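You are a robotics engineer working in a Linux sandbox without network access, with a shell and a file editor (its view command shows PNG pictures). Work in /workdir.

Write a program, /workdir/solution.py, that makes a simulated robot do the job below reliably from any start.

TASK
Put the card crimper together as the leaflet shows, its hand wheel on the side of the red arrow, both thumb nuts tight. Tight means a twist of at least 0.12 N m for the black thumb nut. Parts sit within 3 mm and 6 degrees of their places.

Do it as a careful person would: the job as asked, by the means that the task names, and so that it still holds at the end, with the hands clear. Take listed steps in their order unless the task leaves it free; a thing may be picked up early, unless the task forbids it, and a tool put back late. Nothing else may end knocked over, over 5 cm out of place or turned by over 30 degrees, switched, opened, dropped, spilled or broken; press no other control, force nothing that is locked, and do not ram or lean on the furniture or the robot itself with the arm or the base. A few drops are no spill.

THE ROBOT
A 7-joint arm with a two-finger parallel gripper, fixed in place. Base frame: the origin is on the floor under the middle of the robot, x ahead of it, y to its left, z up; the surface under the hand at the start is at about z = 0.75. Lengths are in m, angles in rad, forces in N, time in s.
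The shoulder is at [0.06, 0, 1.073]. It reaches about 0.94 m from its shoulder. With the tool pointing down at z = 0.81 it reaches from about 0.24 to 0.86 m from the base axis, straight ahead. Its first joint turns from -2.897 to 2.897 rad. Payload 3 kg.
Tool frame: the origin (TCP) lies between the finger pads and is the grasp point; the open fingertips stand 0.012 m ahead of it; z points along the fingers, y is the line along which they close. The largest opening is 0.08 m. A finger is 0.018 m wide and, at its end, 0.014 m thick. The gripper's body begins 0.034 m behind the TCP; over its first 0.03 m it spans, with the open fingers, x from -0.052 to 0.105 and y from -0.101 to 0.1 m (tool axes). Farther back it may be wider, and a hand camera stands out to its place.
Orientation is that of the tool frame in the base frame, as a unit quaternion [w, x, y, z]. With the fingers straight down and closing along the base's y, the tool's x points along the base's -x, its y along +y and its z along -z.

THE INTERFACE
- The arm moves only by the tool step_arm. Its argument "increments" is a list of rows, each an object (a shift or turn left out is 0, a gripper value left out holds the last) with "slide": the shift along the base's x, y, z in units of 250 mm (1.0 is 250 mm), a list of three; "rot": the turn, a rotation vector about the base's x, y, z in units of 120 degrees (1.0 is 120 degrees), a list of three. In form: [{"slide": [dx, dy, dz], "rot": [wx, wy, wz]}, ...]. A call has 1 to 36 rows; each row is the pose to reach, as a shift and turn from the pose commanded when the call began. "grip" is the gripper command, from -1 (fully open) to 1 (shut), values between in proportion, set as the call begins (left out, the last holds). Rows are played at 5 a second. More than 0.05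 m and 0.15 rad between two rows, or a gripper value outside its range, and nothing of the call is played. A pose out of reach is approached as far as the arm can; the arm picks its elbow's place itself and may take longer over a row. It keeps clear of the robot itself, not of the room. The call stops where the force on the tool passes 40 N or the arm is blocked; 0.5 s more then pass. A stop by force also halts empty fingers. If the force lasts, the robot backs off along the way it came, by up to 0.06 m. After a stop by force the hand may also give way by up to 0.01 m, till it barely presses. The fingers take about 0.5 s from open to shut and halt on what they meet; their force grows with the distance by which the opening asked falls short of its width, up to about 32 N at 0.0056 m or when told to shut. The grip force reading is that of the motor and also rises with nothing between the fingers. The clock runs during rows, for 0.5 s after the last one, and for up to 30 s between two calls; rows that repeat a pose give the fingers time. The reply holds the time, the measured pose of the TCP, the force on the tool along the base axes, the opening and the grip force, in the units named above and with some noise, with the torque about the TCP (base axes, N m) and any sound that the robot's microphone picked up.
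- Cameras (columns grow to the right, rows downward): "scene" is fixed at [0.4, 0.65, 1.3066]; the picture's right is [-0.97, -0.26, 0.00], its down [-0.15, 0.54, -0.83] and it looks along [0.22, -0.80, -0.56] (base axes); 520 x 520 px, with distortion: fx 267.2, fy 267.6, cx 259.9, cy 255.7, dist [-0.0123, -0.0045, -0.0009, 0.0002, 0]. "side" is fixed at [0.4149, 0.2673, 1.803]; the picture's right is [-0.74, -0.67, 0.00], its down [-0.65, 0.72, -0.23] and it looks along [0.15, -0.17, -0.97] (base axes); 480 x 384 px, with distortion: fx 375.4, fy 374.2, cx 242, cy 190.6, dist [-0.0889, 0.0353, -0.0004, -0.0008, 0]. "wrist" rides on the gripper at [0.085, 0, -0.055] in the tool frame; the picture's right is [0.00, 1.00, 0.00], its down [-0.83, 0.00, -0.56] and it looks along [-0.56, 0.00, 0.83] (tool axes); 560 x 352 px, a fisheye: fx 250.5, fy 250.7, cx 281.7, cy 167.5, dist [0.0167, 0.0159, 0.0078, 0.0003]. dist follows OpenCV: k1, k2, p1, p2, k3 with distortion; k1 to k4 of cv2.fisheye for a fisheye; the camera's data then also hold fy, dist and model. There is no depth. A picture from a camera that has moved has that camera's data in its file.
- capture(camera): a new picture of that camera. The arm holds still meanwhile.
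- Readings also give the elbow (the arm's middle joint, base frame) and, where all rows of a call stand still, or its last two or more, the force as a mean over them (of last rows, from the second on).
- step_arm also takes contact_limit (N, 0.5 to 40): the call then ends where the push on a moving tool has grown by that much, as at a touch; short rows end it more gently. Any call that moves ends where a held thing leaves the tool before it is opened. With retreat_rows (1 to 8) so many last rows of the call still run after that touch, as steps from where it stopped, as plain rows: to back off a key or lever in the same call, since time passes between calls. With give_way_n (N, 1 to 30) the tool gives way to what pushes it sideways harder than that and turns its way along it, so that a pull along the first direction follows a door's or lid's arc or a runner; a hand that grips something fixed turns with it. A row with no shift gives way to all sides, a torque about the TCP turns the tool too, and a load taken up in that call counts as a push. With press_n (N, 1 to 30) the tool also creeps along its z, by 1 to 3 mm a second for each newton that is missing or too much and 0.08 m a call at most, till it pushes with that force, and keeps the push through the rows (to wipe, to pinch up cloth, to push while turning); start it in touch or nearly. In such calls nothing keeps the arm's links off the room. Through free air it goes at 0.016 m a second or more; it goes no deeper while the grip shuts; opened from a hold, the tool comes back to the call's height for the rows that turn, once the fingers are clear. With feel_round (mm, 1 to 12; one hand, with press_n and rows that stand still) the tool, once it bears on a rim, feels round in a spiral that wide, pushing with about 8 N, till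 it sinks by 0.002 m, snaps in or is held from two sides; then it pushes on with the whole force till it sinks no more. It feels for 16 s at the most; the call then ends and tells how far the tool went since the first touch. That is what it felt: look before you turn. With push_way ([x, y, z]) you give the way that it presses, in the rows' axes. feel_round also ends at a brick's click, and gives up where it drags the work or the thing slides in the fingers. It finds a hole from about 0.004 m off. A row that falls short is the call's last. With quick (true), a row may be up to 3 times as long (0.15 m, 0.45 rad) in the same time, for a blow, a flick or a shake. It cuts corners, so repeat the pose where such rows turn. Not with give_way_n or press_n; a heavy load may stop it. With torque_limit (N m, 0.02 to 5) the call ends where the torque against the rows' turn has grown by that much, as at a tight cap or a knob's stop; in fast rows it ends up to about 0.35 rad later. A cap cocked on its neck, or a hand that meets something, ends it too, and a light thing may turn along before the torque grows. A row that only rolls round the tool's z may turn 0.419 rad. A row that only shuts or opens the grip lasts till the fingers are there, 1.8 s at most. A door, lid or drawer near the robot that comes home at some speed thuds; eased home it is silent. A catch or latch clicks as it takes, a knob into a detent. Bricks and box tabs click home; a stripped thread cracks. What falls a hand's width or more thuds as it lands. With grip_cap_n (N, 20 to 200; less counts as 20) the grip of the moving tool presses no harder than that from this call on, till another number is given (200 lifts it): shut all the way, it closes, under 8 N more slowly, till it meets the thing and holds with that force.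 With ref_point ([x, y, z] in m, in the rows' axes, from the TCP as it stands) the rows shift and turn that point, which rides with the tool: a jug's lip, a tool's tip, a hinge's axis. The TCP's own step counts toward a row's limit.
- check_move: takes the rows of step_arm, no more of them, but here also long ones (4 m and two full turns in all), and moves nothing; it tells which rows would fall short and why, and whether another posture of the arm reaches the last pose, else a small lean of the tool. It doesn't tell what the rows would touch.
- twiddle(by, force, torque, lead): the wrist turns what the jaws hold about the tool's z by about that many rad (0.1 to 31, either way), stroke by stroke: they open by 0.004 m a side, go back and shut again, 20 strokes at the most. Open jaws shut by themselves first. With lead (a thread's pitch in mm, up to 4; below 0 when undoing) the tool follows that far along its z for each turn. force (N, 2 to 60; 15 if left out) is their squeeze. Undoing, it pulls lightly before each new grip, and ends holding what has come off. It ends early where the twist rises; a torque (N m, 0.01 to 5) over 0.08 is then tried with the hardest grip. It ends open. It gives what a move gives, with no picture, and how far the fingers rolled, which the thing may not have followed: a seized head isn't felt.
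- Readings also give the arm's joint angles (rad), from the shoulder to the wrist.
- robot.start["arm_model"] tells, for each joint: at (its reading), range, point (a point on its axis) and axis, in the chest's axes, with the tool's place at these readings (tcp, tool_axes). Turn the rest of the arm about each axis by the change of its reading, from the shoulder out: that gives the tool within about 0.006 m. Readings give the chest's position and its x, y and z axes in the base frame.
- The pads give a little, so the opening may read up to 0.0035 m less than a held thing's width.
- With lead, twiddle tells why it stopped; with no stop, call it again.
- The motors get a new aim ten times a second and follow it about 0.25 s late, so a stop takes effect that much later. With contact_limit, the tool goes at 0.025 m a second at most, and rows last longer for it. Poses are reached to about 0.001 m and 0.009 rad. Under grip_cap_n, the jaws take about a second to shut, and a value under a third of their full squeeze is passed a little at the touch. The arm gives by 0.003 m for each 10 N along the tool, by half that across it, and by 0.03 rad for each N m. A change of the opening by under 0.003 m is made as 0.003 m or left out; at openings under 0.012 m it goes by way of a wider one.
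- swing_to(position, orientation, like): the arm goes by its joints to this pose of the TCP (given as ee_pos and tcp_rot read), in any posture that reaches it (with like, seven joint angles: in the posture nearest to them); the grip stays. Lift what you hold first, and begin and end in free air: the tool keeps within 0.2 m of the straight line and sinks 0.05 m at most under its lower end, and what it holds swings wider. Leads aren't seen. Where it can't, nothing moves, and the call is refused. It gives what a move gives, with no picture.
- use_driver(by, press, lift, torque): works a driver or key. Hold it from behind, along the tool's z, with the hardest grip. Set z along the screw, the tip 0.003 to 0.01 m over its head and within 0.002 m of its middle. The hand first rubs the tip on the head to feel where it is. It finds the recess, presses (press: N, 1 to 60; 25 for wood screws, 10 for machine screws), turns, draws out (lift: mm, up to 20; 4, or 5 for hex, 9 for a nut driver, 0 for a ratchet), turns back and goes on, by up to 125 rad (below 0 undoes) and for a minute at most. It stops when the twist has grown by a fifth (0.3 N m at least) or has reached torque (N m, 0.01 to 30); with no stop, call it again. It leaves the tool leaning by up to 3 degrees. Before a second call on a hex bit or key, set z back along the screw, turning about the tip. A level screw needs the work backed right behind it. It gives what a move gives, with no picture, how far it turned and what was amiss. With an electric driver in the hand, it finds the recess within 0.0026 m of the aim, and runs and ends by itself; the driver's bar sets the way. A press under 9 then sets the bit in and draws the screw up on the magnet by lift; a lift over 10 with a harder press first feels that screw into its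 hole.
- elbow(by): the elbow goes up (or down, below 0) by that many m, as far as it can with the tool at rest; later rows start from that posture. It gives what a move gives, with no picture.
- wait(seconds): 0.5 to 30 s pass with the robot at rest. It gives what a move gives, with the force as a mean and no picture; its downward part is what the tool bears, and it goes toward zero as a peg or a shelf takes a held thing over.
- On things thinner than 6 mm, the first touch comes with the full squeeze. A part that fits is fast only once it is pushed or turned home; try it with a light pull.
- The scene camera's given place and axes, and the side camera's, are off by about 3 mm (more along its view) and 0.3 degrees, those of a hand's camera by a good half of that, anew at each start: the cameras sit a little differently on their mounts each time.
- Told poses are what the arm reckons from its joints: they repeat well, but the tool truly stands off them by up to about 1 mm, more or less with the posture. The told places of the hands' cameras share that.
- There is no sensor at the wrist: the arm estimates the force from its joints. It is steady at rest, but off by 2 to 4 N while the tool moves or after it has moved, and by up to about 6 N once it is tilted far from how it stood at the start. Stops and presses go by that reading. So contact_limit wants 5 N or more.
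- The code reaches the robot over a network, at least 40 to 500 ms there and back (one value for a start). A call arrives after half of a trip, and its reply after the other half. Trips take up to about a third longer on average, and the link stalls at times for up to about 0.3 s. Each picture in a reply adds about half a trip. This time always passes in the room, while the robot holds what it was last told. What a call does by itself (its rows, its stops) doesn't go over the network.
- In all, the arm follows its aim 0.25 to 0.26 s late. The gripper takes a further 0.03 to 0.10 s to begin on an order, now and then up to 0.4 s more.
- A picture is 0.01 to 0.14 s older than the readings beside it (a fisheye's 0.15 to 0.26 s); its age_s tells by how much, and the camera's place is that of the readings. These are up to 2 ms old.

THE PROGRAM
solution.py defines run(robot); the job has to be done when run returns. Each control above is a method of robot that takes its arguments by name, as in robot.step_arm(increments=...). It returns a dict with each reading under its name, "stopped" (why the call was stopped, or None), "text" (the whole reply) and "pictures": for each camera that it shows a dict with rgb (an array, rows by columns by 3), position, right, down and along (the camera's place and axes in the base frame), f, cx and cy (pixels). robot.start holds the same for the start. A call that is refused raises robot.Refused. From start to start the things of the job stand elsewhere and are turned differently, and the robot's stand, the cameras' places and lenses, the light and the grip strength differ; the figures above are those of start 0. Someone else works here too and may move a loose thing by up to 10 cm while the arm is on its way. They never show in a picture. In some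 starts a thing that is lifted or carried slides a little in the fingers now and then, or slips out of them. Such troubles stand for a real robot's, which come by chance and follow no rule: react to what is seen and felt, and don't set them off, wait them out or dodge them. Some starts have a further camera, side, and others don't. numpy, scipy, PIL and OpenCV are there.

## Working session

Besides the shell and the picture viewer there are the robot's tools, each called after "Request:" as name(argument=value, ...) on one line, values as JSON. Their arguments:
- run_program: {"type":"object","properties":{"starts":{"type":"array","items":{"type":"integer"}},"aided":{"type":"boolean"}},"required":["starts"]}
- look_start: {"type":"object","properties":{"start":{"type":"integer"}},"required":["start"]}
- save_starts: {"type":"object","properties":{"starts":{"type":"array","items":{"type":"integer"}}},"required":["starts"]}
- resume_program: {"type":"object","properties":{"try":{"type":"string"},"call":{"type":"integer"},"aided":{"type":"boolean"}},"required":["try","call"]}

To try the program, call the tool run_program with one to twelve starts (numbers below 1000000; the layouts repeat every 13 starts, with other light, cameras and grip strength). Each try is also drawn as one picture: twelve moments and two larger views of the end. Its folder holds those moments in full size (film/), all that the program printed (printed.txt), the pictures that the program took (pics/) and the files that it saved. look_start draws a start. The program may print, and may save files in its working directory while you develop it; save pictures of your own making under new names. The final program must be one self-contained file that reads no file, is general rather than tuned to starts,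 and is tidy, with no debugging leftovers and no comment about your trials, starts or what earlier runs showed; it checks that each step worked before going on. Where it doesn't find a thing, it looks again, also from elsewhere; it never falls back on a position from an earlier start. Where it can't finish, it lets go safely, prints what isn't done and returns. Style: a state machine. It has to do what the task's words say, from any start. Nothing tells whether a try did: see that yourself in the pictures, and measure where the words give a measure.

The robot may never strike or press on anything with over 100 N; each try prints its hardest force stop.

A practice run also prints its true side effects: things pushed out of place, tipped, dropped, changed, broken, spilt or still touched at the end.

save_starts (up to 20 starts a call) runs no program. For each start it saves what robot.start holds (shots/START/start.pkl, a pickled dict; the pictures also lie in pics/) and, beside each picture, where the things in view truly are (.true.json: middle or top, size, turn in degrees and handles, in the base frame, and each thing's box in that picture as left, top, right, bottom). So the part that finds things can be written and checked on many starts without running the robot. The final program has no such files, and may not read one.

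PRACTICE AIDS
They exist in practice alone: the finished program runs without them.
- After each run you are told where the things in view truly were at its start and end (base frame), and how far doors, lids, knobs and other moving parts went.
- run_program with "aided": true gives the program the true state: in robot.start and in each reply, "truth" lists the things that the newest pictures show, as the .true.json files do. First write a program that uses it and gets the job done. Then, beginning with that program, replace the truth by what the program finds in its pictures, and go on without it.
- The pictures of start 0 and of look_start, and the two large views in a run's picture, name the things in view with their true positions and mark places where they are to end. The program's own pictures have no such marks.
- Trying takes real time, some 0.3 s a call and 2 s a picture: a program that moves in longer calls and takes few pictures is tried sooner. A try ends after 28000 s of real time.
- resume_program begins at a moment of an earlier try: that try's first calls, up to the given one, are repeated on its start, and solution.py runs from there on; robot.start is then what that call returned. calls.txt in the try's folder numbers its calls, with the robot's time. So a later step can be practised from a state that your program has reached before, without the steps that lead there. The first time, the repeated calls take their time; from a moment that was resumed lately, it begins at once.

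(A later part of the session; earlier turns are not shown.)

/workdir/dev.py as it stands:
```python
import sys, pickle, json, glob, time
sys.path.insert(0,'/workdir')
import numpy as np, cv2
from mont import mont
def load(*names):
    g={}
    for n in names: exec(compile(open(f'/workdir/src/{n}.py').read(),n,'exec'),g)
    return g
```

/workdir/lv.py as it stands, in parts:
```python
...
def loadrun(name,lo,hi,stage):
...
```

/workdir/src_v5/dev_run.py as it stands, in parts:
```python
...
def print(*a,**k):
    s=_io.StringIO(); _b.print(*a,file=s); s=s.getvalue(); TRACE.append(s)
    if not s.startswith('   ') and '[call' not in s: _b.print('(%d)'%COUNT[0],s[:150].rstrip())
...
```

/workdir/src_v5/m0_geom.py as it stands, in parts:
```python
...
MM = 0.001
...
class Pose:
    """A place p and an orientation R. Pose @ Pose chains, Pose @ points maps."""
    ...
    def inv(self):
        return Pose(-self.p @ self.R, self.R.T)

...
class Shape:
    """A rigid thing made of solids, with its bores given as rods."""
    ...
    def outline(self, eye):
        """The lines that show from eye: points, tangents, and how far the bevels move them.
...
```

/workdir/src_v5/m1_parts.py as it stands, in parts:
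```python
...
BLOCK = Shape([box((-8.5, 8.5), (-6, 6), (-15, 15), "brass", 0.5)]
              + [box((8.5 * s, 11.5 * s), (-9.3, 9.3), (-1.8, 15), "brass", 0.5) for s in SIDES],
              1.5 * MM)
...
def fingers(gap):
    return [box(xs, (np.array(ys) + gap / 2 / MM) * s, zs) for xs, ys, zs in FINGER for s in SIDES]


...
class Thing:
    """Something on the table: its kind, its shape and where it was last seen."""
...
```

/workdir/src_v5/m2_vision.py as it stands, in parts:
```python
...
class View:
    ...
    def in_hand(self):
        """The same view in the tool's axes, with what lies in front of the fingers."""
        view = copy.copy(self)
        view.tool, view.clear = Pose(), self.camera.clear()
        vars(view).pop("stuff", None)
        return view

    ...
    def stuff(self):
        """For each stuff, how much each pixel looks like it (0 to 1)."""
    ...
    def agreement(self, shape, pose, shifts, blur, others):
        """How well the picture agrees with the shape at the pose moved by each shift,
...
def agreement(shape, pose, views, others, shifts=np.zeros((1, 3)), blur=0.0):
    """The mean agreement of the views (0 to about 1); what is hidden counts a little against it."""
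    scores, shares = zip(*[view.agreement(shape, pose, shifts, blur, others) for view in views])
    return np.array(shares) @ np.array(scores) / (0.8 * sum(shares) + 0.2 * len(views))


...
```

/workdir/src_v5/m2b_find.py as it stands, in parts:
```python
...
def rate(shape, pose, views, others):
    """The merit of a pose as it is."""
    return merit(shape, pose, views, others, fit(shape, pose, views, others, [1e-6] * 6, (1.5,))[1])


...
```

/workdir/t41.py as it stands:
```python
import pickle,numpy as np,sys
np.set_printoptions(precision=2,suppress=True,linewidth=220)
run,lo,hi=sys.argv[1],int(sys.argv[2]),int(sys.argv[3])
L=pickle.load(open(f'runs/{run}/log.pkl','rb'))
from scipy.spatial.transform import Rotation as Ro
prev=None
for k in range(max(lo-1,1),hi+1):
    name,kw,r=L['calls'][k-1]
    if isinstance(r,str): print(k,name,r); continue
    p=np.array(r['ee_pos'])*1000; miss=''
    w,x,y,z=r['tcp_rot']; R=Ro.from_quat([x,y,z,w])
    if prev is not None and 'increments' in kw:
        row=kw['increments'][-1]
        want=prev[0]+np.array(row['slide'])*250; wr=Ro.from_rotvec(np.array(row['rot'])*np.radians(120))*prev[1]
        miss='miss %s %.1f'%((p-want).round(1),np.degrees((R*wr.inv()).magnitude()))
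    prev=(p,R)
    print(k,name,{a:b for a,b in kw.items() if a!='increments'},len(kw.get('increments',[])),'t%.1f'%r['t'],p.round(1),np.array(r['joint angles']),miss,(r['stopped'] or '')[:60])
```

```bash
cd /workdir && sed -i "s/if isinstance(r,str): print(k,name,r); continue/if isinstance(r,str) or 'ee_pos' not in r: print(k,name,r if isinstance(r,str) else ''); continue/" t41.py && python3 t41.py 023_start131 1 50 | grep -v capture; echo; python3 t41.py 023_start131 106 124
cat > t42.py <<'EOF'
import pickle,sys,numpy as np
for d in sys.argv[1:]:
    try: L=pickle.load(open(d+'/log.pkl','rb'))
    except Exception: continue
    q=np.array([r['joint angles'] for _,_,r in L['calls'] if not isinstance(r,str) and 'joint angles' in r])
    print(d,'max|q3| %.2f'%np.abs(q[:,2]).max(),'share>1.2: %.2f'%(np.abs(q[:,2])>1.2).mean(),'min q2 %.2f'%q[:,1].min(),'elbow calls',sum(n=='elbow' for n,_,_ in L['calls']))
EOF
python3 t42.py runs/023* runs/022* runs/020* runs/019*
```

```text
1 step_arm {'grip': -1.0} 3 t1.3 [  44.  -426.6 1107.1] [-1.58 -0.39 -0.02  2.39 -0.01  1.15 -1.6 ]  
2 step_arm {} 12 t4.4 [ 320.3 -450.2 1060.2] [-1.38 -0.02  0.33  2.11  0.01  1.15 -0.01] miss [0.1 0.1 0.2] 0.1 
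4 step_arm {} 10 t7.4 [ 510.2 -260.3 1059.6] [-1.06 -0.03  0.53  2.11  0.01  1.14 -0.01] miss [-0.3 -0.3 -0.4] 0.4 
6 step_arm {} 10 t10.4 [ 580.3    0.1 1059.9] [-0.74 -0.03  0.74  2.1   0.02  1.15 -0.01] miss [ 0.1  0.1 -0.1] 0.4 
8 step_arm {} 10 t13.2 [ 510.   259.9 1060.3] [-0.43 -0.04  0.94  2.11  0.04  1.15 -0.03] miss [-0.5 -0.1  0.3] 0.3 
10 step_arm {} 10 t16.1 [ 320.4  450.6 1060.2] [-0.26 -0.09  1.29  2.11  0.09  1.14 -0.07] miss [0.2 0.3 0.2] 0.2 
12 step_arm {} 10 t18.9 [  59.8  519.5 1059.9] [ 0.07 -0.2   1.44  2.1   0.22  1.17 -0.16] miss [-0.4 -0.5 -0.1] 0.3 
14 step_arm {'grip': -1.0} 3 t21.3 [  60.2  519.6 1059.9] [ 0.07 -0.2   1.44  2.1   0.22  1.17 -0.16] miss [0.4 0.1 0. ] 0.0 
15 step_arm {} 25 t27.0 [ 657.5  -67.2 1059.9] [-2.02 -0.44  1.77  1.96  0.51  1.03 -0.29] miss [ 0.3 -0.1 -0.1] 0.5 
17 step_arm {} 5 t28.9 [ 647.5 -126.  1059.9] [-2.12 -0.43  1.78  1.96  0.51  1.03 -0.39] miss [-0.   0.3 -0.1] 0.3 
19 step_arm {} 8 t31.3 [ 583.2 -294.8 1060.3] [-2.4  -0.49  1.74  1.95  0.57  1.07 -0.33] miss [-0.7 -0.5  0.3] 0.4 
21 step_arm {} 5 t33.2 [ 553.1 -344.4 1059.5] [-2.5  -0.48  1.75  1.95  0.56  1.06 -0.41] miss [ 1.1  0.7 -0.5] 0.3 
23 step_arm {} 8 t35.7 [ 427.6 -475.  1060.2] [-2.79 -0.52  1.71  1.95  0.61  1.07 -0.35] miss [-0.4  0.   0.2] 0.3 
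25 step_arm {} 5 t38.0 [ 378.4 -507.5 1059.9] [-2.86 -0.71  1.6   1.94  0.81  1.19 -0.58] miss [-0.4  1.8 -0.1] 0.5 
27 step_arm {} 8 t39.0 [ 378.4 -507.5 1059.9] [-2.86 -0.71  1.6   1.94  0.81  1.19 -0.58] miss [164.4  73.2  -0.1] 23.3 
29 step_arm {} 9 t40.1 [ 377.8 -508.  1061.2] [-2.86 -0.74  1.59  1.93  0.83  1.2  -0.58] miss [222.5  85.2   1.2] 22.8 
31 step_arm {'grip': -1.0} 3 t42.3 [ 377.8 -508.  1061.1] [-2.86 -0.73  1.59  1.93  0.83  1.2  -0.58] miss [ 0.   0.  -0.1] 0.0 
32 elbow {'by': 0.3} 0 t43.3 [ 377.4 -508.  1060.3] [-2.86 -0.7   1.6   1.94  0.8   1.18 -0.56]  
33 step_arm {} 13 t46.6 [ 497.7 -365.7  956.9] [-2.6  -0.96  1.66  2.03  1.1   1.3   0.85] miss [-0.3  0.5  0.1] 0.2 
35 step_arm {} 15 t50.5 [ 477.9 -395.4  962.1] [-2.85 -1.27  1.57  1.68  1.06  1.81 -0.63] miss [1.8 1.4 0.7] 1.7 
37 step_arm {} 16 t54.6 [ 431.4 -441.5  947.9] [-2.81 -1.04  1.65  1.99  1.16  1.37 -2.4 ] miss [-0.2 -0.9 -0.1] 0.5 
39 step_arm {} 14 t58.3 [ 487.4 -415.9  959.3] [-2.62 -0.97  1.68  2.07  1.15  1.05 -3.57] miss [ 0.   0.4 -0.2] 0.6 
41 step_arm {'grip': -1.0} 3 t75.0 [ 487.2 -416.   959.1] [-2.62 -0.97  1.68  2.07  1.14  1.05 -3.57] miss [-0.2 -0.1 -0.2] 0.2 
42 elbow {'by': 0.3} 0 t76.5 [ 487.9 -415.9  959.7] [-2.85 -0.44  2.06  2.13  0.54  0.69 -3.23]  
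43 step_arm {} 23 t81.9 [ 752.3 -228.   913.6] [-2.77 -1.15  1.97  1.29  1.06  1.39 -0.16] miss [-0.8  0.  -0.8] 0.4 
44 step_arm {} 4 t83.3 [ 784.2 -188.8  907.7] [-2.82 -1.22  1.98  1.1   1.09  1.48  0.32] miss [ 0.3 -0.1 -0.4] 0.2 
46 step_arm {} 14 t87.0 [ 773.4 -225.3  908.2] [-2.85 -1.18  2.04  1.12  0.93  1.4  -1.07] miss [0.2 0.3 0.1] 0.3 
48 step_arm {'grip': -0.30000000000000004} 3 t90.6 [ 773.4 -225.4  908.4] [-2.85 -1.18  2.04  1.12  0.93  1.4  -1.07] miss [ 0.  -0.1  0.2] 0.2 
49 step_arm {} 8 t92.9 [ 780.3 -210.5  818.1] [-2.86 -1.31  2.06  1.15  1.22  1.32 -0.62] miss [-0.2 -0.2 -0. ] 0.2 

105 step_arm {} 7 t202.9 [ 473.  -384.1  952.7] [-2.72 -1.23  1.54  1.93  1.24  1.65  0.05]  
106 capture 
107 step_arm {} 16 t206.9 [ 460.4 -396.5  952.6] [-2.66 -1.16  1.6   1.96  1.03  1.42 -1.43] miss [-0.5  0.3 -0.1] 0.3 
108 capture 
109 step_arm {'grip': -1.0} 3 t208.6 [ 460.3 -396.6  952.6] [-2.66 -1.17  1.6   1.96  1.03  1.42 -1.43] miss [-0.1 -0.1  0. ] 0.2 
110 elbow {'by': 0.3} 0 t210.3 [ 460.5 -396.6  952.8] [-2.82 -0.57  1.98  2.02  0.45  1.06 -1.09]  
111 step_arm {} 18 t212.3 [ 430.5 -456.5  923.7] [-2.85 -1.34  1.58  1.88  1.23  1.53 -1.05] miss [112.3 136.2  71.4] 77.0 
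112 capture 
113 step_arm {} 8 t213.4 [ 430.2 -456.4  923.5] [-2.85 -1.33  1.58  1.88  1.23  1.53 -1.06] miss [112.7 136.6  71.2] 4.0 
114 capture 
115 step_arm {'grip': 0.025000000000000022} 3 t216.6 [ 430.2 -456.4  923.5] [-2.85 -1.33  1.58  1.88  1.23  1.53 -1.06] miss [0. 0. 0.] 0.0 
116 step_arm {} 14 t217.7 [ 427.7 -458.6  921.7] [-2.86 -1.35  1.58  1.88  1.25  1.54 -1.11] miss [108.7 129.1  93. ] 78.4 
117 capture 
118 step_arm {} 26 t219.0 [ 427.2 -458.7  920.5] [-2.86 -1.38  1.56  1.88  1.27  1.55 -1.13] miss [108.1 129.6 106.8] 77.2 
119 step_arm {'contact_limit': 8} 36 t219.9 [ 427.1 -459.1  919.1] [-2.85 -1.38  1.57  1.89  1.27  1.54 -1.15] miss [108.  129.2 130.4] 76.2 
120 step_arm {'grip': 1.0} 3 t221.3 [ 426.8 -459.2  919.2] [-2.85 -1.38  1.57  1.89  1.27  1.54 -1.15] miss [-0.3 -0.1  0.1] 0.1 
121 wait {'seconds': 1} 0 t222.9 [ 426.8 -459.2  919.2] [-2.85 -1.38  1.57  1.89  1.27  1.54 -1.15]  
122 step_arm {'grip': 0.19999999999999996} 3 t224.4 [ 426.8 -459.2  919.2] [-2.85 -1.38  1.57  1.89  1.27  1.54 -1.15] miss [0. 0. 0.] 0.0 
123 step_arm {} 3 t225.6 [ 427.  -459.5  940.6] [-2.85 -1.35  1.54  1.88  1.24  1.56 -1.15] miss [ 0.2 -0.3  0. ] 0.1 
124 step_arm {'grip': -1.0} 3 t227.2 [ 427.  -459.5  940.4] [-2.85 -1.35  1.54  1.88  1.24  1.56 -1.15] miss [ 0.   0.  -0.2] 0.1 
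runs/023_start130 max|q3| 1.23 share>1.2: 0.00 min q2 -0.35 elbow calls 1
runs/023_start131 max|q3| 2.35 share>1.2: 0.51 min q2 -1.72 elbow calls 16
runs/023_start132 max|q3| 0.99 share>1.2: 0.00 min q2 -0.36 elbow calls 1
runs/023_start133 max|q3| 0.70 share>1.2: 0.00 min q2 -0.39 elbow calls 2
runs/023_start134 max|q3| 0.98 share>1.2: 0.00 min q2 -0.39 elbow calls 2
runs/023_start135 max|q3| 0.75 share>1.2: 0.00 min q2 -0.29 elbow calls 2
runs/023_start136 max|q3| 1.20 share>1.2: 0.00 min q2 -0.45 elbow calls 7
runs/023_start137 max|q3| 0.98 share>1.2: 0.00 min q2 -0.08 elbow calls 6
runs/023_start138 max|q3| 0.98 share>1.2: 0.00 min q2 -0.45 elbow calls 7
runs/023_start139 max|q3| 1.34 share>1.2: 0.01 min q2 -0.59 elbow calls 11
runs/023_start140 max|q3| 0.91 share>1.2: 0.00 min q2 -0.21 elbow calls 2
runs/023_start141 max|q3| 0.78 share>1.2: 0.00 min q2 -0.21 elbow calls 4
runs/022_start1 max|q3| 1.36 share>1.2: 0.01 min q2 -0.56 elbow calls 12
runs/022_start120 max|q3| 0.78 share>1.2: 0.00 min q2 -0.34 elbow calls 4
runs/022_start3 max|q3| 1.20 share>1.2: 0.00 min q2 -0.68 elbow calls 8
runs/022_start6 max|q3| 2.02 share>1.2: 0.04 min q2 -0.73 elbow calls 22
runs/022_start7 max|q3| 1.00 share>1.2: 0.00 min q2 -0.50 elbow calls 6
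runs/022_start9 max|q3| 1.35 share>1.2: 0.00 min q2 -0.30 elbow calls 19
runs/020_start112 max|q3| 0.67 share>1.2: 0.00 min q2 -0.34 elbow calls 1
runs/020_start113 max|q3| 0.85 share>1.2: 0.00 min q2 -0.30 elbow calls 5
runs/020_start114 max|q3| 0.79 share>1.2: 0.00 min q2 -0.37 elbow calls 2
runs/020_start115 max|q3| 0.68 share>1.2: 0.00 min q2 -0.60 elbow calls 1
runs/020_start116 max|q3| 0.90 share>1.2: 0.00 min q2 -0.27 elbow calls 2
runs/020_start117 max|q3| 0.73 share>1.2: 0.00 min q2 -0.34 elbow calls 1
runs/020_start118 max|q3| 1.33 share>1.2: 0.01 min q2 -0.20 elbow calls 8
runs/020_start120 max|q3| 0.88 share>1.2: 0.00 min q2 -0.34 elbow calls 8
runs/020_start121 max|q3| 1.15 share>1.2: 0.00 min q2 -0.42 elbow calls 4
runs/020_start122 max|q3| 1.00 share>1.2: 0.00 min q2 -0.48 elbow calls 0
runs/020_start123 max|q3| 1.27 share>1.2: 0.01 min q2 -0.36 elbow calls 3
runs/020_start128 max|q3| 0.92 share>1.2: 0.00 min q2 -0.54 elbow calls 4
runs/019_start100 max|q3| 1.29 share>1.2: 0.01 min q2 -0.43 elbow calls 2
runs/019_start101 max|q3| 0.67 share>1.2: 0.00 min q2 -0.25 elbow calls 1
runs/019_start102 max|q3| 0.95 share>1.2: 0.00 min q2 -0.34 elbow calls 18
runs/019_start103 max|q3| 0.82 share>1.2: 0.00 min q2 -0.44 elbow calls 10
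runs/019_start104 max|q3| 0.81 share>1.2: 0.00 min q2 -0.11 elbow calls 4
runs/019_start105 max|q3| 0.98 share>1.2: 0.00 min q2 -0.50 elbow calls 2
runs/019_start106 max|q3| 0.78 share>1.2: 0.00 min q2 -0.08 elbow calls 0
runs/019_start107 max|q3| 0.74 share>1.2: 0.00 min q2 -0.13 elbow calls 0
runs/019_start108 max|q3| 1.07 share>1.2: 0.00 min q2 -0.50 elbow calls 3
runs/019_start109 max|q3| 0.84 share>1.2: 0.00 min q2 -0.37 elbow calls 1
runs/019_start110 max|q3| 1.04 share>1.2: 0.00 min q2 -0.51 elbow calls 8
runs/019_start111 max|q3| 0.80 share>1.2: 0.00 min q2 -0.55 elbow calls 1
```

```bash
cd /workdir && python3 - <<'EOF'
import pickle,numpy as np,glob
L=pickle.load(open('runs/023_start131/log.pkl','rb'))
for k in (27,111,119,32): print(k,L['calls'][k-1][2]['text'],'\n',list(L['calls'][k-1][2].keys()),'\n')
from scipy.spatial.transform import Rotation as Ro
np.set_printoptions(precision=2,suppress=True,linewidth=220)
# all calls that missed without a stop
for d in sorted(glob.glob('runs/02[0-3]*')):
    try: L=pickle.load(open(d+'/log.pkl','rb'))
    except Exception: continue
    prev=None
    for k,(name,kw,r) in enumerate(L['calls'],1):
        if isinstance(r,str) or 'ee_pos' not in r: continue
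        p=np.array(r['ee_pos'])*1000; w,x,y,z=r['tcp_rot']; R=Ro.from_quat([x,y,z,w])
        if prev is not None and 'increments' in kw and not r['stopped'] and 'press_n' not in kw:
            row=kw['increments'][-1]
            m=np.linalg.norm(p-prev[0]-np.array(row['slide'])*250); a=np.degrees((R*(Ro.from_rotvec(np.array(row['rot'])*np.radians(120))*prev[1]).inv()).magnitude())
            if (m>4 or a>2.5) and '131' not in d: print(d,k,len(kw['increments']),'%.1f %.1f'%(m,a),np.array(r['joint angles']),'contact_limit' in kw,'short' in r['text'])
        prev=(p,R)
EOF
python3 t41.py 022_start6 1 900 | awk '{print}' | python3 -c "
import sys,re
for l in sys.stdin:
    m=re.findall(r'\[([^\]]*)\]',l)
    if len(m)>=2:
        q=[float(x) for x in m[1].split()]
        if len(q)==7 and abs(q[2])>1.05: print(l[:150].rstrip())
" | head -50
```

```text
27 t: 39.0
ee_pos: [0.3784, -0.5075, 1.0599]
tcp_rot: [0.048, 0.459, 0.887, -0.026]
wrist_force: [-1.0, 0.5, -1.4]
ft_torque: [0.22, -0.03, -0.04]
finger_gap: 0.08
gripper_force: 0.1
joint angles: [-2.857, -0.714, 1.599, 1.936, 0.812, 1.187, -0.576]
elbow: [0.283, -0.0201, 1.3102]
out of reach, approached as far as the arm can: row 1 (row 1: joint 1 at its end (1 is at the shoulder); short by 0.011 m and 0.017 rad)
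joints allow a turn about the tool's z of: [2.618, -2.967]
chest position: [0.0002, 0.0, 1.073]
chest axes: [[1.0, 0.0, 0.0], [0.0, 1.0, 0.0], [0.0, 0.0, 1.0]] 
 ['stopped', 'text', 't', 'ee_pos', 'tcp_rot', 'wrist_force', 'ft_torque', 'finger_gap', 'gripper_force', 'joint angles', 'elbow', 'out of reach, approached as far as the arm can', "joints allow a turn about the tool's z of", 'chest position', 'chest axes', 'pictures'] 

111 t: 212.3
ee_pos: [0.4305, -0.4565, 0.9237]
tcp_rot: [-0.064, 0.255, 0.965, 0.003]
wrist_force: [-1.7, -0.6, -1.3]
ft_torque: [0.12, -0.09, -0.03]
finger_gap: 0.08
gripper_force: 0.1
joint angles: [-2.855, -1.339, 1.581, 1.876, 1.229, 1.531, -1.054]
elbow: [0.3779, 0.008, 1.1452]
out of reach, approached as far as the arm can: row 6 (row 6: joint 1 at its end (1 is at the shoulder); short by 0.007 m and 0.052 rad)
joints allow a turn about the tool's z of: [3.142, -2.443]
chest position: [0.0002, 0.0, 1.073]
chest axes: [[1.0, 0.0001, 0.0], [-0.0001, 1.0, 0.0], [0.0, 0.0, 1.0]] 
 ['stopped', 'text', 't', 'ee_pos', 'tcp_rot', 'wrist_force', 'ft_torque', 'finger_gap', 'gripper_force', 'joint angles', 'elbow', 'out of reach, approached as far as the arm can', "joints allow a turn about the tool's z of", 'chest position', 'chest axes', 'pictures'] 

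119 t: 219.9
ee_pos: [0.4271, -0.4591, 0.9191]
tcp_rot: [-0.058, 0.219, 0.974, 0.002]
wrist_force: [-0.8, 0.8, -1.7]
ft_torque: [-0.06, -0.04, 0.01]
finger_gap: 0.0387
gripper_force: 0.1
joint angles: [-2.854, -1.381, 1.566, 1.888, 1.274, 1.543, -1.148]
elbow: [0.3809, 0.009, 1.1329]
out of reach, approached as far as the arm can: row 1 (row 1: joint 1 at its end (1 is at the shoulder); short by 0.005 m and 0.017 rad)
joints allow a turn about the tool's z of: [3.142, -2.443]
chest position: [0.0003, 0.0, 1.073]
chest axes: [[1.0, 0.0, -0.0001], [0.0, 1.0, 0.0], [0.0001, 0.0, 1.0]] 
 ['stopped', 'text', 't', 'ee_pos', 'tcp_rot', 'wrist_force', 'ft_torque', 'finger_gap', 'gripper_force', 'joint angles', 'elbow', 'out of reach, approached as far as the arm can', "joints allow a turn about the tool's z of", 'chest position', 'chest axes', 'pictures'] 

32 t: 43.3
ee_pos: [0.3774, -0.508, 1.0603]
tcp_rot: [0.047, 0.463, 0.885, -0.026]
wrist_force: [-1.8, -0.1, -1.7]
ft_torque: [0.01, -0.1, -0.01]
finger_gap: 0.08
gripper_force: 0.1
joint angles: [-2.857, -0.7, 1.604, 1.937, 0.798, 1.18, -0.56]
elbow: [0.2811, -0.0209, 1.3131]
out of reach, approached as far as the arm can: row 1
chest position: [0.0002, 0.0, 1.073]
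chest axes: [[1.0, 0.0, 0.0], [0.0, 1.0, 0.0], [0.0, 0.0, 1.0]] 
 ['stopped', 'text', 't', 'ee_pos', 'tcp_rot', 'wrist_force', 'ft_torque', 'finger_gap', 'gripper_force', 'joint angles', 'elbow', 'out of reach, approached as far as the arm can', 'chest position', 'chest axes', 'pictures'] 

runs/021_start6 674 9 5.3 0.9 [ 0.21  1.3  -0.51  1.01 -0.3   1.69 -0.8 ] True False
247 step_arm {} 10 t500.7 [  59.9  520.4 1060.4] [ 0.44 -0.05  1.12  2.11  0.06  1.14 -0.04] miss [-0.1  0.4  0.4] 0.3
249 step_arm {'grip': -1.0} 3 t502.4 [  59.8  520.4 1060.3] [ 0.44 -0.05  1.12  2.11  0.06  1.14 -0.04] miss [-0.1  0.  -0.1] 0.2
430 step_arm {} 8 t847.0 [ 605.1 -135.   940. ] [-1.32  0.45  1.11  2.14 -0.54  0.86 -2.25] miss [-0.1  0.3 -0.6] 0.0
431 step_arm {'grip': -1.0} 3 t848.4 [ 605.1 -134.9  940. ] [-1.31  0.45  1.11  2.14 -0.55  0.86 -2.25] miss [0.  0.1 0. ] 0.1
445 step_arm {} 7 t867.2 [ 527.5  291.4 1060.1] [-0.66  0.06  1.23  2.07 -0.07  1.05 -0.  ] miss [-0.3  0.6  0.1] 0.3
447 step_arm {} 5 t869.0 [ 493.4  339.3 1059.8] [-0.58  0.06  1.26  2.07 -0.08  1.05  0.11] miss [ 0.  -0.7 -0.2] 0.4
449 step_arm {'grip': -1.0} 3 t870.7 [ 493.5  339.4 1059.8] [-0.58  0.07  1.26  2.07 -0.08  1.05  0.11] miss [0.1 0.1 0. ] 0.2
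450 elbow {'by': 0.3} 0 t871.6 [ 493.5  339.4 1059.8] [-0.58  0.07  1.26  2.07 -0.08  1.05  0.11]
455 step_arm {} 17 t885.2 [571.4 -79.6 935.8] [-1.55  0.6   1.36  2.26 -0.45  0.87 -1.48] miss [ 0.3 -0.2  0.4] 0.5
457 step_arm {} 14 t889.0 [593.2   0.3 959.7] [-1.46  0.6   1.5   2.31 -0.93  0.83 -2.25] miss [-0.5  0.3 -0.1] 0.5
459 step_arm {'grip': -1.0} 3 t899.5 [593.2   0.2 959.7] [-1.46  0.6   1.5   2.31 -0.93  0.83 -2.25] miss [ 0.  -0.1  0. ] 0.2
618 step_arm {} 7 t1251.5 [547.8 -76.4 922.9] [-1.42  0.23  1.25  2.4  -0.35  0.69 -2.77] miss [ 0.4  0.3 -0.2] 0.3
620 step_arm {} 9 t1254.5 [591.6  87.5 923.8] [-0.91  0.39  1.09  2.23 -0.5   0.78 -2.37] miss [-0.4  0.1  0.7] 0.2
622 step_arm {} 6 t1257.1 [569.2   5.4 922.9] [-1.16  0.29  1.16  2.34 -0.41  0.73 -2.57] miss [-0.3  0.1 -0.3] 0.4
623 step_arm {'contact_limit': 8} 3 t1258.3 [570.3   5.3 911.6] [-1.13  0.31  1.12  2.35 -0.46  0.68 -2.55] miss [ 0.8 -0.  -0. ] 0.6
625 step_arm {} 3 t1259.9 [569.4   4.7 908.2] [-1.11  0.32  1.11  2.35 -0.47  0.69 -2.54] miss [-0.1 -0.6  0.5] 0.3
626 step_arm {} 1 t1260.7 [569.3   6.1 907. ] [-1.11  0.33  1.1   2.34 -0.47  0.7  -2.53] miss [-0.2  0.8 -0.7] 0.4
627 step_arm {} 1 t1261.5 [569.8   4.6 908.3] [-1.11  0.33  1.11  2.35 -0.47  0.69 -2.53] miss [ 0.3 -0.7  0.6] 0.2
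630 step_arm {} 6 t1269.8 [568.8   5.3 919.7] [-1.15  0.29  1.15  2.35 -0.41  0.71 -2.57] miss [-1.  -0.3 -0.9] 0.0
631 step_arm {'grip': -1.0} 3 t1271.2 [568.7   5.8 920.2] [-1.15  0.29  1.15  2.35 -0.41  0.71 -2.57] miss [-0.1  0.5  0.5] 0.0
656 step_arm {} 7 t1320.0 [ 567.4 -108.3  941.1] [-1.37  0.25  1.16  2.3  -0.34  0.77 -2.04] miss [ 0.3 -0.1  0.5] 0.0
657 step_arm {'grip': -1.0} 3 t1321.4 [ 567.5 -108.3  941.1] [-1.37  0.25  1.16  2.3  -0.34  0.77 -2.04] miss [0.1 0.  0. ] 0.0
663 step_arm {} 10 t1333.7 [ 580.2   -0.1 1060.7] [-1.12 -0.05  1.1   2.1   0.05  1.15 -0.04] miss [ 0.2 -0.1  0.7] 0.1
665 step_arm {} 10 t1336.5 [ 510.4  260.4 1060.2] [-0.84 -0.1   1.34  2.1   0.1   1.15 -0.08] miss [0.1 0.4 0.2] 0.1
667 step_arm {} 10 t1339.3 [ 320.1  450.  1059.8] [-0.45 -0.22  1.43  2.1   0.24  1.16 -0.18] miss [ 0.1 -0.3 -0.2] 0.3
669 step_arm {} 10 t1342.2 [  60.1  520.1 1059.9] [ 0.01 -0.3   1.48  2.09  0.31  1.2  -0.24] miss [ 0.1  0.1 -0.1] 0.5
671 step_arm {'grip': -1.0} 3 t1343.8 [  60.2  520.1 1059.9] [ 0.01 -0.3   1.48  2.09  0.31  1.2  -0.24] miss [0.1 0.  0. ] 0.2
672 step_arm {} 15 t1347.4 [ 534.7  368.2 1059.6] [-1.42 -0.58  1.85  1.75  0.55  1.36 -0.32] miss [ 0.1 -0.1 -0.4] 0.2
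674 step_arm {} 5 t1349.3 [ 568.4  319.1 1060. ] [-1.52 -0.58  1.85  1.75  0.55  1.36 -0.41] miss [-0.6 -0.   0. ] 0.4
676 step_arm {} 8 t1351.7 [ 641.   153.5 1060.3] [-1.8  -0.64  1.8   1.74  0.61  1.39 -0.35] miss [ 0.4 -0.9  0.3] 0.2
678 step_arm {} 5 t1353.6 [ 653.1   96.6 1060.2] [-1.9  -0.63  1.81  1.75  0.59  1.39 -0.45] miss [0.  0.9 0.2] 0.2
680 step_arm {} 8 t1356.0 [ 654.5  -84.2 1059.1] [-2.19 -0.67  1.77  1.75  0.65  1.41 -0.37] miss [-0.4 -0.3 -0.9] 0.4
682 step_arm {} 5 t1357.9 [ 643.9 -142.8 1060.7] [-2.29 -0.67  1.77  1.74  0.63  1.41 -0.46] miss [ 0.4 -0.   0.7] 0.4
684 step_arm {} 8 t1360.4 [ 575.5 -309.1 1060.2] [-2.58 -0.71  1.75  1.73  0.68  1.44 -0.39] miss [ 0.2 -0.2  0.2] 0.2
686 step_arm {} 5 t1362.2 [ 541.6 -358.3 1060. ] [-2.67 -0.7   1.75  1.75  0.66  1.41 -0.48] miss [-0.3  0.4  0. ] 0.2
688 step_arm {'grip': -1.0} 3 t1363.6 [ 541.6 -358.2 1060. ] [-2.67 -0.7   1.75  1.75  0.66  1.41 -0.48] miss [0.  0.1 0. ] 0.0
689 elbow {'by': 0.3} 0 t1364.9 [ 541.4 -358.6 1059.6] [-2.81 -0.45  2.02  1.77  0.39  1.3  -0.32]
690 step_arm {} 14 t1368.5 [562.9  67.3 950.4] [-1.52 -0.73  1.62  2.29  0.8   0.98  1.07] miss [-0.4  0.1  0.1] 0.3Traceback (most recent call last):
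  File "/workdir/t41.py", line 8, in <module>
    name,kw,r=L['calls'][k-1]
              ~~~~~~~~~~^^^^^
IndexError: list index out of range
```

```bash
cd /workdir && cat lv.py; python3 - <<'EOF'
import pickle,numpy as np,cv2
L=pickle.load(open('/workdir/runs/023_start139/log.pkl','rb'))
ims=[]
for k in (150,204,258,324,378,379,380):
    name,kw,r=L['calls'][k-1]
    print(k,name)
    if name=='capture':
        im=cv2.imdecode(r['pictures']['wrist']['png'],1)[...,::-1]
        ims.append(cv2.resize(im[150:330,190:370],None,fx=2,fy=2,interpolation=cv2.INTER_CUBIC))
cv2.imwrite('/workdir/v/askew.png',np.hstack(ims[:4]))
EOF
sed -n 190,200p runs/023_start139/trace.txt
```

```text
from rp import *
import re
def loadrun(name,lo,hi,stage):
    d=pickle.load(open(f'/workdir/runs/{name}/log.pkl','rb'))
    class R0:
        class Refused(Exception): pass
    r=R0(); r.start=unpack(d['start']); J=Job(r); cam=J.camera; V={}
    for n,(nm,kw,rep) in enumerate(d['calls'][:hi],1):
        if isinstance(rep,str): continue
        if 'ee_pos' in rep: last=rep
        if nm=='capture' and (n<45 or n>=lo):
            u=unpack(rep); v=View(cam,u['pictures']['wrist'],last['ee_pos'],last['finger_gap']); v.n=n; v.raw=u['pictures']['wrist']['rgb']; v.truth=u.get('truth'); V[n]=v
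    f=[f for f in d['fits'] if f[1]=='FRAME' and f[0]<=hi and f[5][-1][0] in V][-1]
    n,p,R=f[5][-1]; cam.mount=V[n].tool.inv@Pose(p,R)
    w=J.world; w.frame=Thing(FRAME_KIND,FRAME,Pose(f[2],f[3]))
    w.mounted=[Thing(s.kind,s.kind.shape,w.frame.pose@s.seat) for s in J.steps[:stage]]
    J.V={n:v for n,v in V.items() if n>=lo}; J.d=d
    return J
150 capture
204 capture
258 capture
324 capture
378 capture
379 step_arm
380 step_arm
   last look 0.83 [ 0.16  0.22 -0.21 -1.76 -5.64 -5.33]
   gap 0.0228 [ 0.7 -1.6 -1. ]
SET_DOWN [call 375, t 836, cpu 108] 
   hold 1 [0.37 0.44 0.44] [ -1.9    0.11  -0.87   0.06 -87.51  -3.05]
CHOOSE [call 382, t 853, cpu 108] 
EXAMINE [call 382, t 853, cpu 108] 
   examine brass block 0.8 [ 508.02 -261.26  764.45] [-0.  0.  1.]
   plan 0.8 False [ 0.  0. 13.] [ 0.  0. -1.] 0.039 [0.62 0.12 0.85]
PICK [call 387, t 862, cpu 111] [-1.14  0.39  0.6   2.27 -0.47  0.66 -0.35]
   last look 0.84 [ 0.32 -0.33 -0.09 -7.27 -2.22 -3.42]
   gap 0.0228 [ 0.2 -0.4 -0.7]
```

View /workdir/v/askew.png

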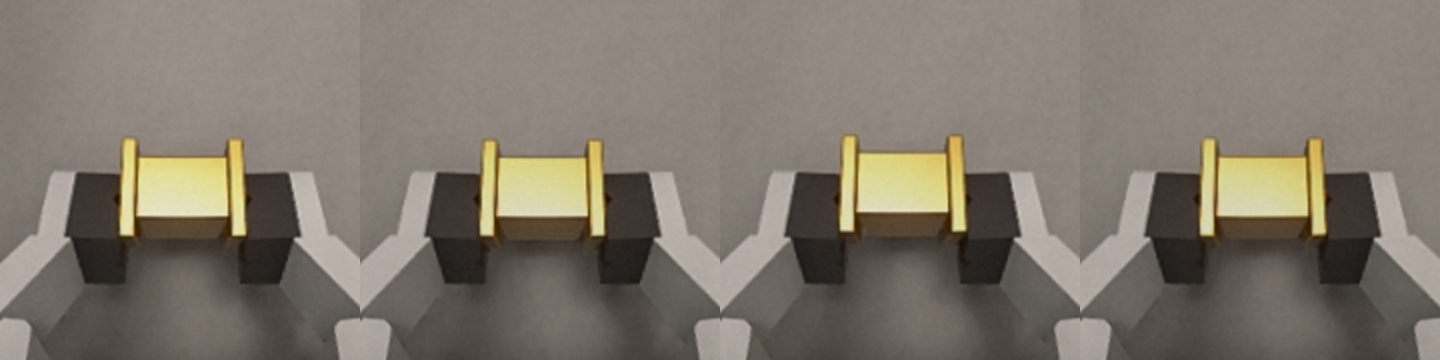

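```bash
cd /workdir && cat rp.py | head -30; cat > t43.py <<'EOF'
from lv import *
J=loadrun('023_start139',140,160,3)
v=J.V[150]; h=v.in_hand()
fits=[f for f in J.d['fits'] if f[0]==150]
f=fits[0]; pose=Pose(f[2],f[3])
pads=[Thing(None,Shape(fingers(0.0228+2*MM)),Pose())]
print(f[4], agreement(BLOCK,pose,[h],pads), rate(BLOCK,pose,[h],pads))
pts,px,nr,share=h.outline(BLOCK,pose,pads); print(len(pts),share)
im=cv2.resize(v.raw[150:330,190:370,::-1],None,fx=4,fy=4,interpolation=cv2.INTER_CUBIC)
for p in px: cv2.circle(im,(int((p[0]-190+.5)*4),int((p[1]-150+.5)*4)),1,(255,0,0),-1)
b=cv2.resize((h.stuff['brass'][150:330,190:370]*255).astype(np.uint8),None,fx=4,fy=4)
cv2.imwrite('v/askew.png',np.hstack([im,cv2.cvtColor(b,cv2.COLOR_GRAY2BGR)]))
print(np.median(J.camera.greys,0)); print(v.raw[228:260:4,282], v.raw[240,252], v.raw[264,282])
EOF
OMP_NUM_THREADS=1 python3 t43.py
```

```text
from dev import *
import builtins
G=load('m0_geom','m1_parts','m2_vision','m2b_find','m2c_world','m3_arm','m4_plan','m5_job'); globals().update(G)
np.set_printoptions(precision=3,suppress=True,linewidth=200,legacy='1.25')
from dv import draw
from lg import unpack
class Stop(Exception): pass
class Replay:
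    class Refused(Exception): pass
    def __init__(s,name,upto):
        s.d=pickle.load(open(f'/workdir/runs/{name}/log.pkl','rb')); s.start=unpack(s.d['start']); s.n=0; s.upto=upto
    def __getattr__(s,name):
        def g(**kw):
            if s.n>=s.upto: raise Stop()
            C=s.d['calls']
            if name=='capture':
                while C[s.n][0]!='capture':
                    s.n+=1
                    if not isinstance(C[s.n-1][2],str): s.job.arm.reading=C[s.n-1][2]
            elif C[s.n][0]=='capture': return s.job.arm.reading
            s.n+=1; r=C[s.n-1][2]
            if isinstance(r,str): raise s.Refused(r)
            return unpack(r)
        return g
def replay(name,upto,quiet=False):
    r=Replay(name,upto); J=Job(r); r.job=J; J.V={}
    G['STATE']=lambda j,s: None if quiet else builtins.print(s.__name__.upper(),r.n)
    G['print']=(lambda *a,**k:None) if quiet else builtins.print
    def look():
        rep=r.capture(camera='wrist'); p=rep['pictures']['wrist']
0.9677419 [0.069] 0.2564792233921914
62 1.0
[139.188 131.276 120.863]
[[138 117  68]
 [227 217 128]
 [228 222 145]
 [228 223 157]
 [226 224 165]
 [227 225 177]
 [226 225 186]
 [231 226 195]] [232 220 147] [91 72 51]
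```

View /workdir/v/askew.png

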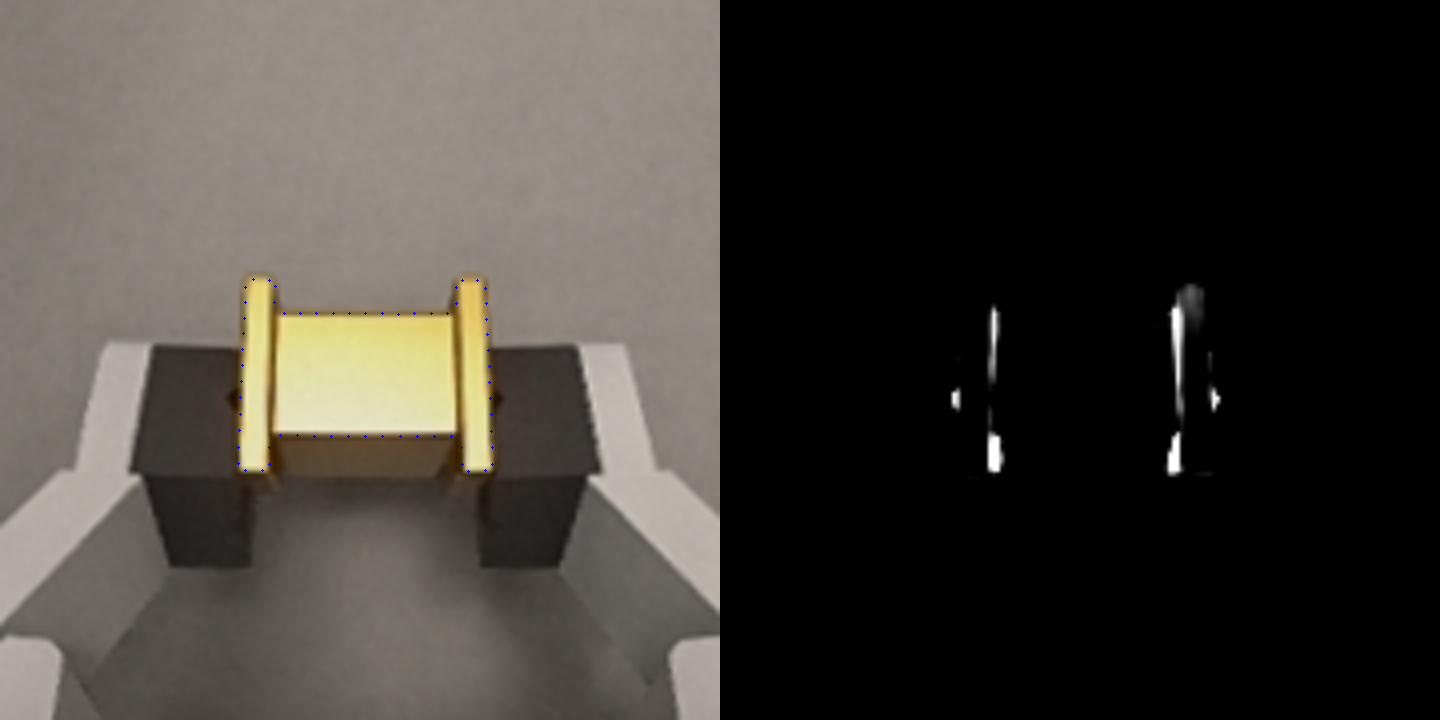

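```bash
cd /workdir && cat > t44.py <<'EOF'
import pickle,numpy as np,cv2,glob
for d in sorted(glob.glob('runs/02[03]*')+glob.glob('runs/019*')):
    L=pickle.load(open(d+'/log.pkl','rb'))
    m=[cv2.GaussianBlur(cv2.imdecode(r['pictures']['wrist']['png'],1),(0,0),0.7).max() for n,_,r in L['calls'] if n=='capture']
    print(d,np.percentile(m,(0,10,50,90,100)))
EOF
python3 t44.py
```

```text
runs/019_start100 [179.  212.  231.5 248.  255. ]
runs/019_start101 [181.  196.  222.  243.6 252. ]
runs/019_start102 [237. 254. 255. 255. 255.]
runs/019_start103 [175. 216. 248. 255. 255.]
runs/019_start104 [161.  179.6 206.  232.2 248. ]
runs/019_start105 [187. 204. 226. 253. 255.]
runs/019_start106 [182.  208.1 245.  255.  255. ]
runs/019_start107 [183.  197.8 219.5 252.  255. ]
runs/019_start108 [186.  210.6 246.  255.  255. ]
runs/019_start109 [201.  220.4 242.  255.  255. ]
runs/019_start110 [197.  208.6 227.  245.4 255. ]
runs/019_start111 [228.  248.3 255.  255.  255. ]
runs/020_start112 [145.  158.  190.  210.6 221. ]
runs/020_start113 [225.  236.7 255.  255.  255. ]
runs/020_start114 [206.  221.6 239.  255.  255. ]
runs/020_start115 [197.  221.2 243.5 255.  255. ]
runs/020_start116 [215.  234.3 255.  255.  255. ]
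runs/020_start117 [211. 231. 251. 255. 255.]
runs/020_start118 [202.  228.8 250.  255.  255. ]
runs/020_start120 [162. 187. 209. 250. 255.]
runs/020_start121 [213.  233.2 252.  255.  255. ]
runs/020_start122 [188. 210. 241. 255. 255.]
runs/020_start123 [182. 218. 238. 255. 255.]
runs/020_start128 [181.  195.5 211.  237.5 255. ]
runs/023_start130 [200. 214. 239. 255. 255.]
runs/023_start131 [187.  244.9 255.  255.  255. ]
runs/023_start132 [168.  179.8 197.  226.3 251. ]
runs/023_start133 [204.  214.6 237.  255.  255. ]
runs/023_start134 [178.  203.9 238.  255.  255. ]
runs/023_start135 [198.  209.1 229.  254.  255. ]
runs/023_start136 [191.  212.8 246.  255.  255. ]
runs/023_start137 [200.  217.  246.5 255.  255. ]
runs/023_start138 [177. 211. 235. 255. 255.]
runs/023_start139 [169.  195.  221.  238.3 253. ]
runs/023_start140 [206.  221.7 241.  255.  255. ]
runs/023_start141 [176. 190. 221. 252. 255.]
```

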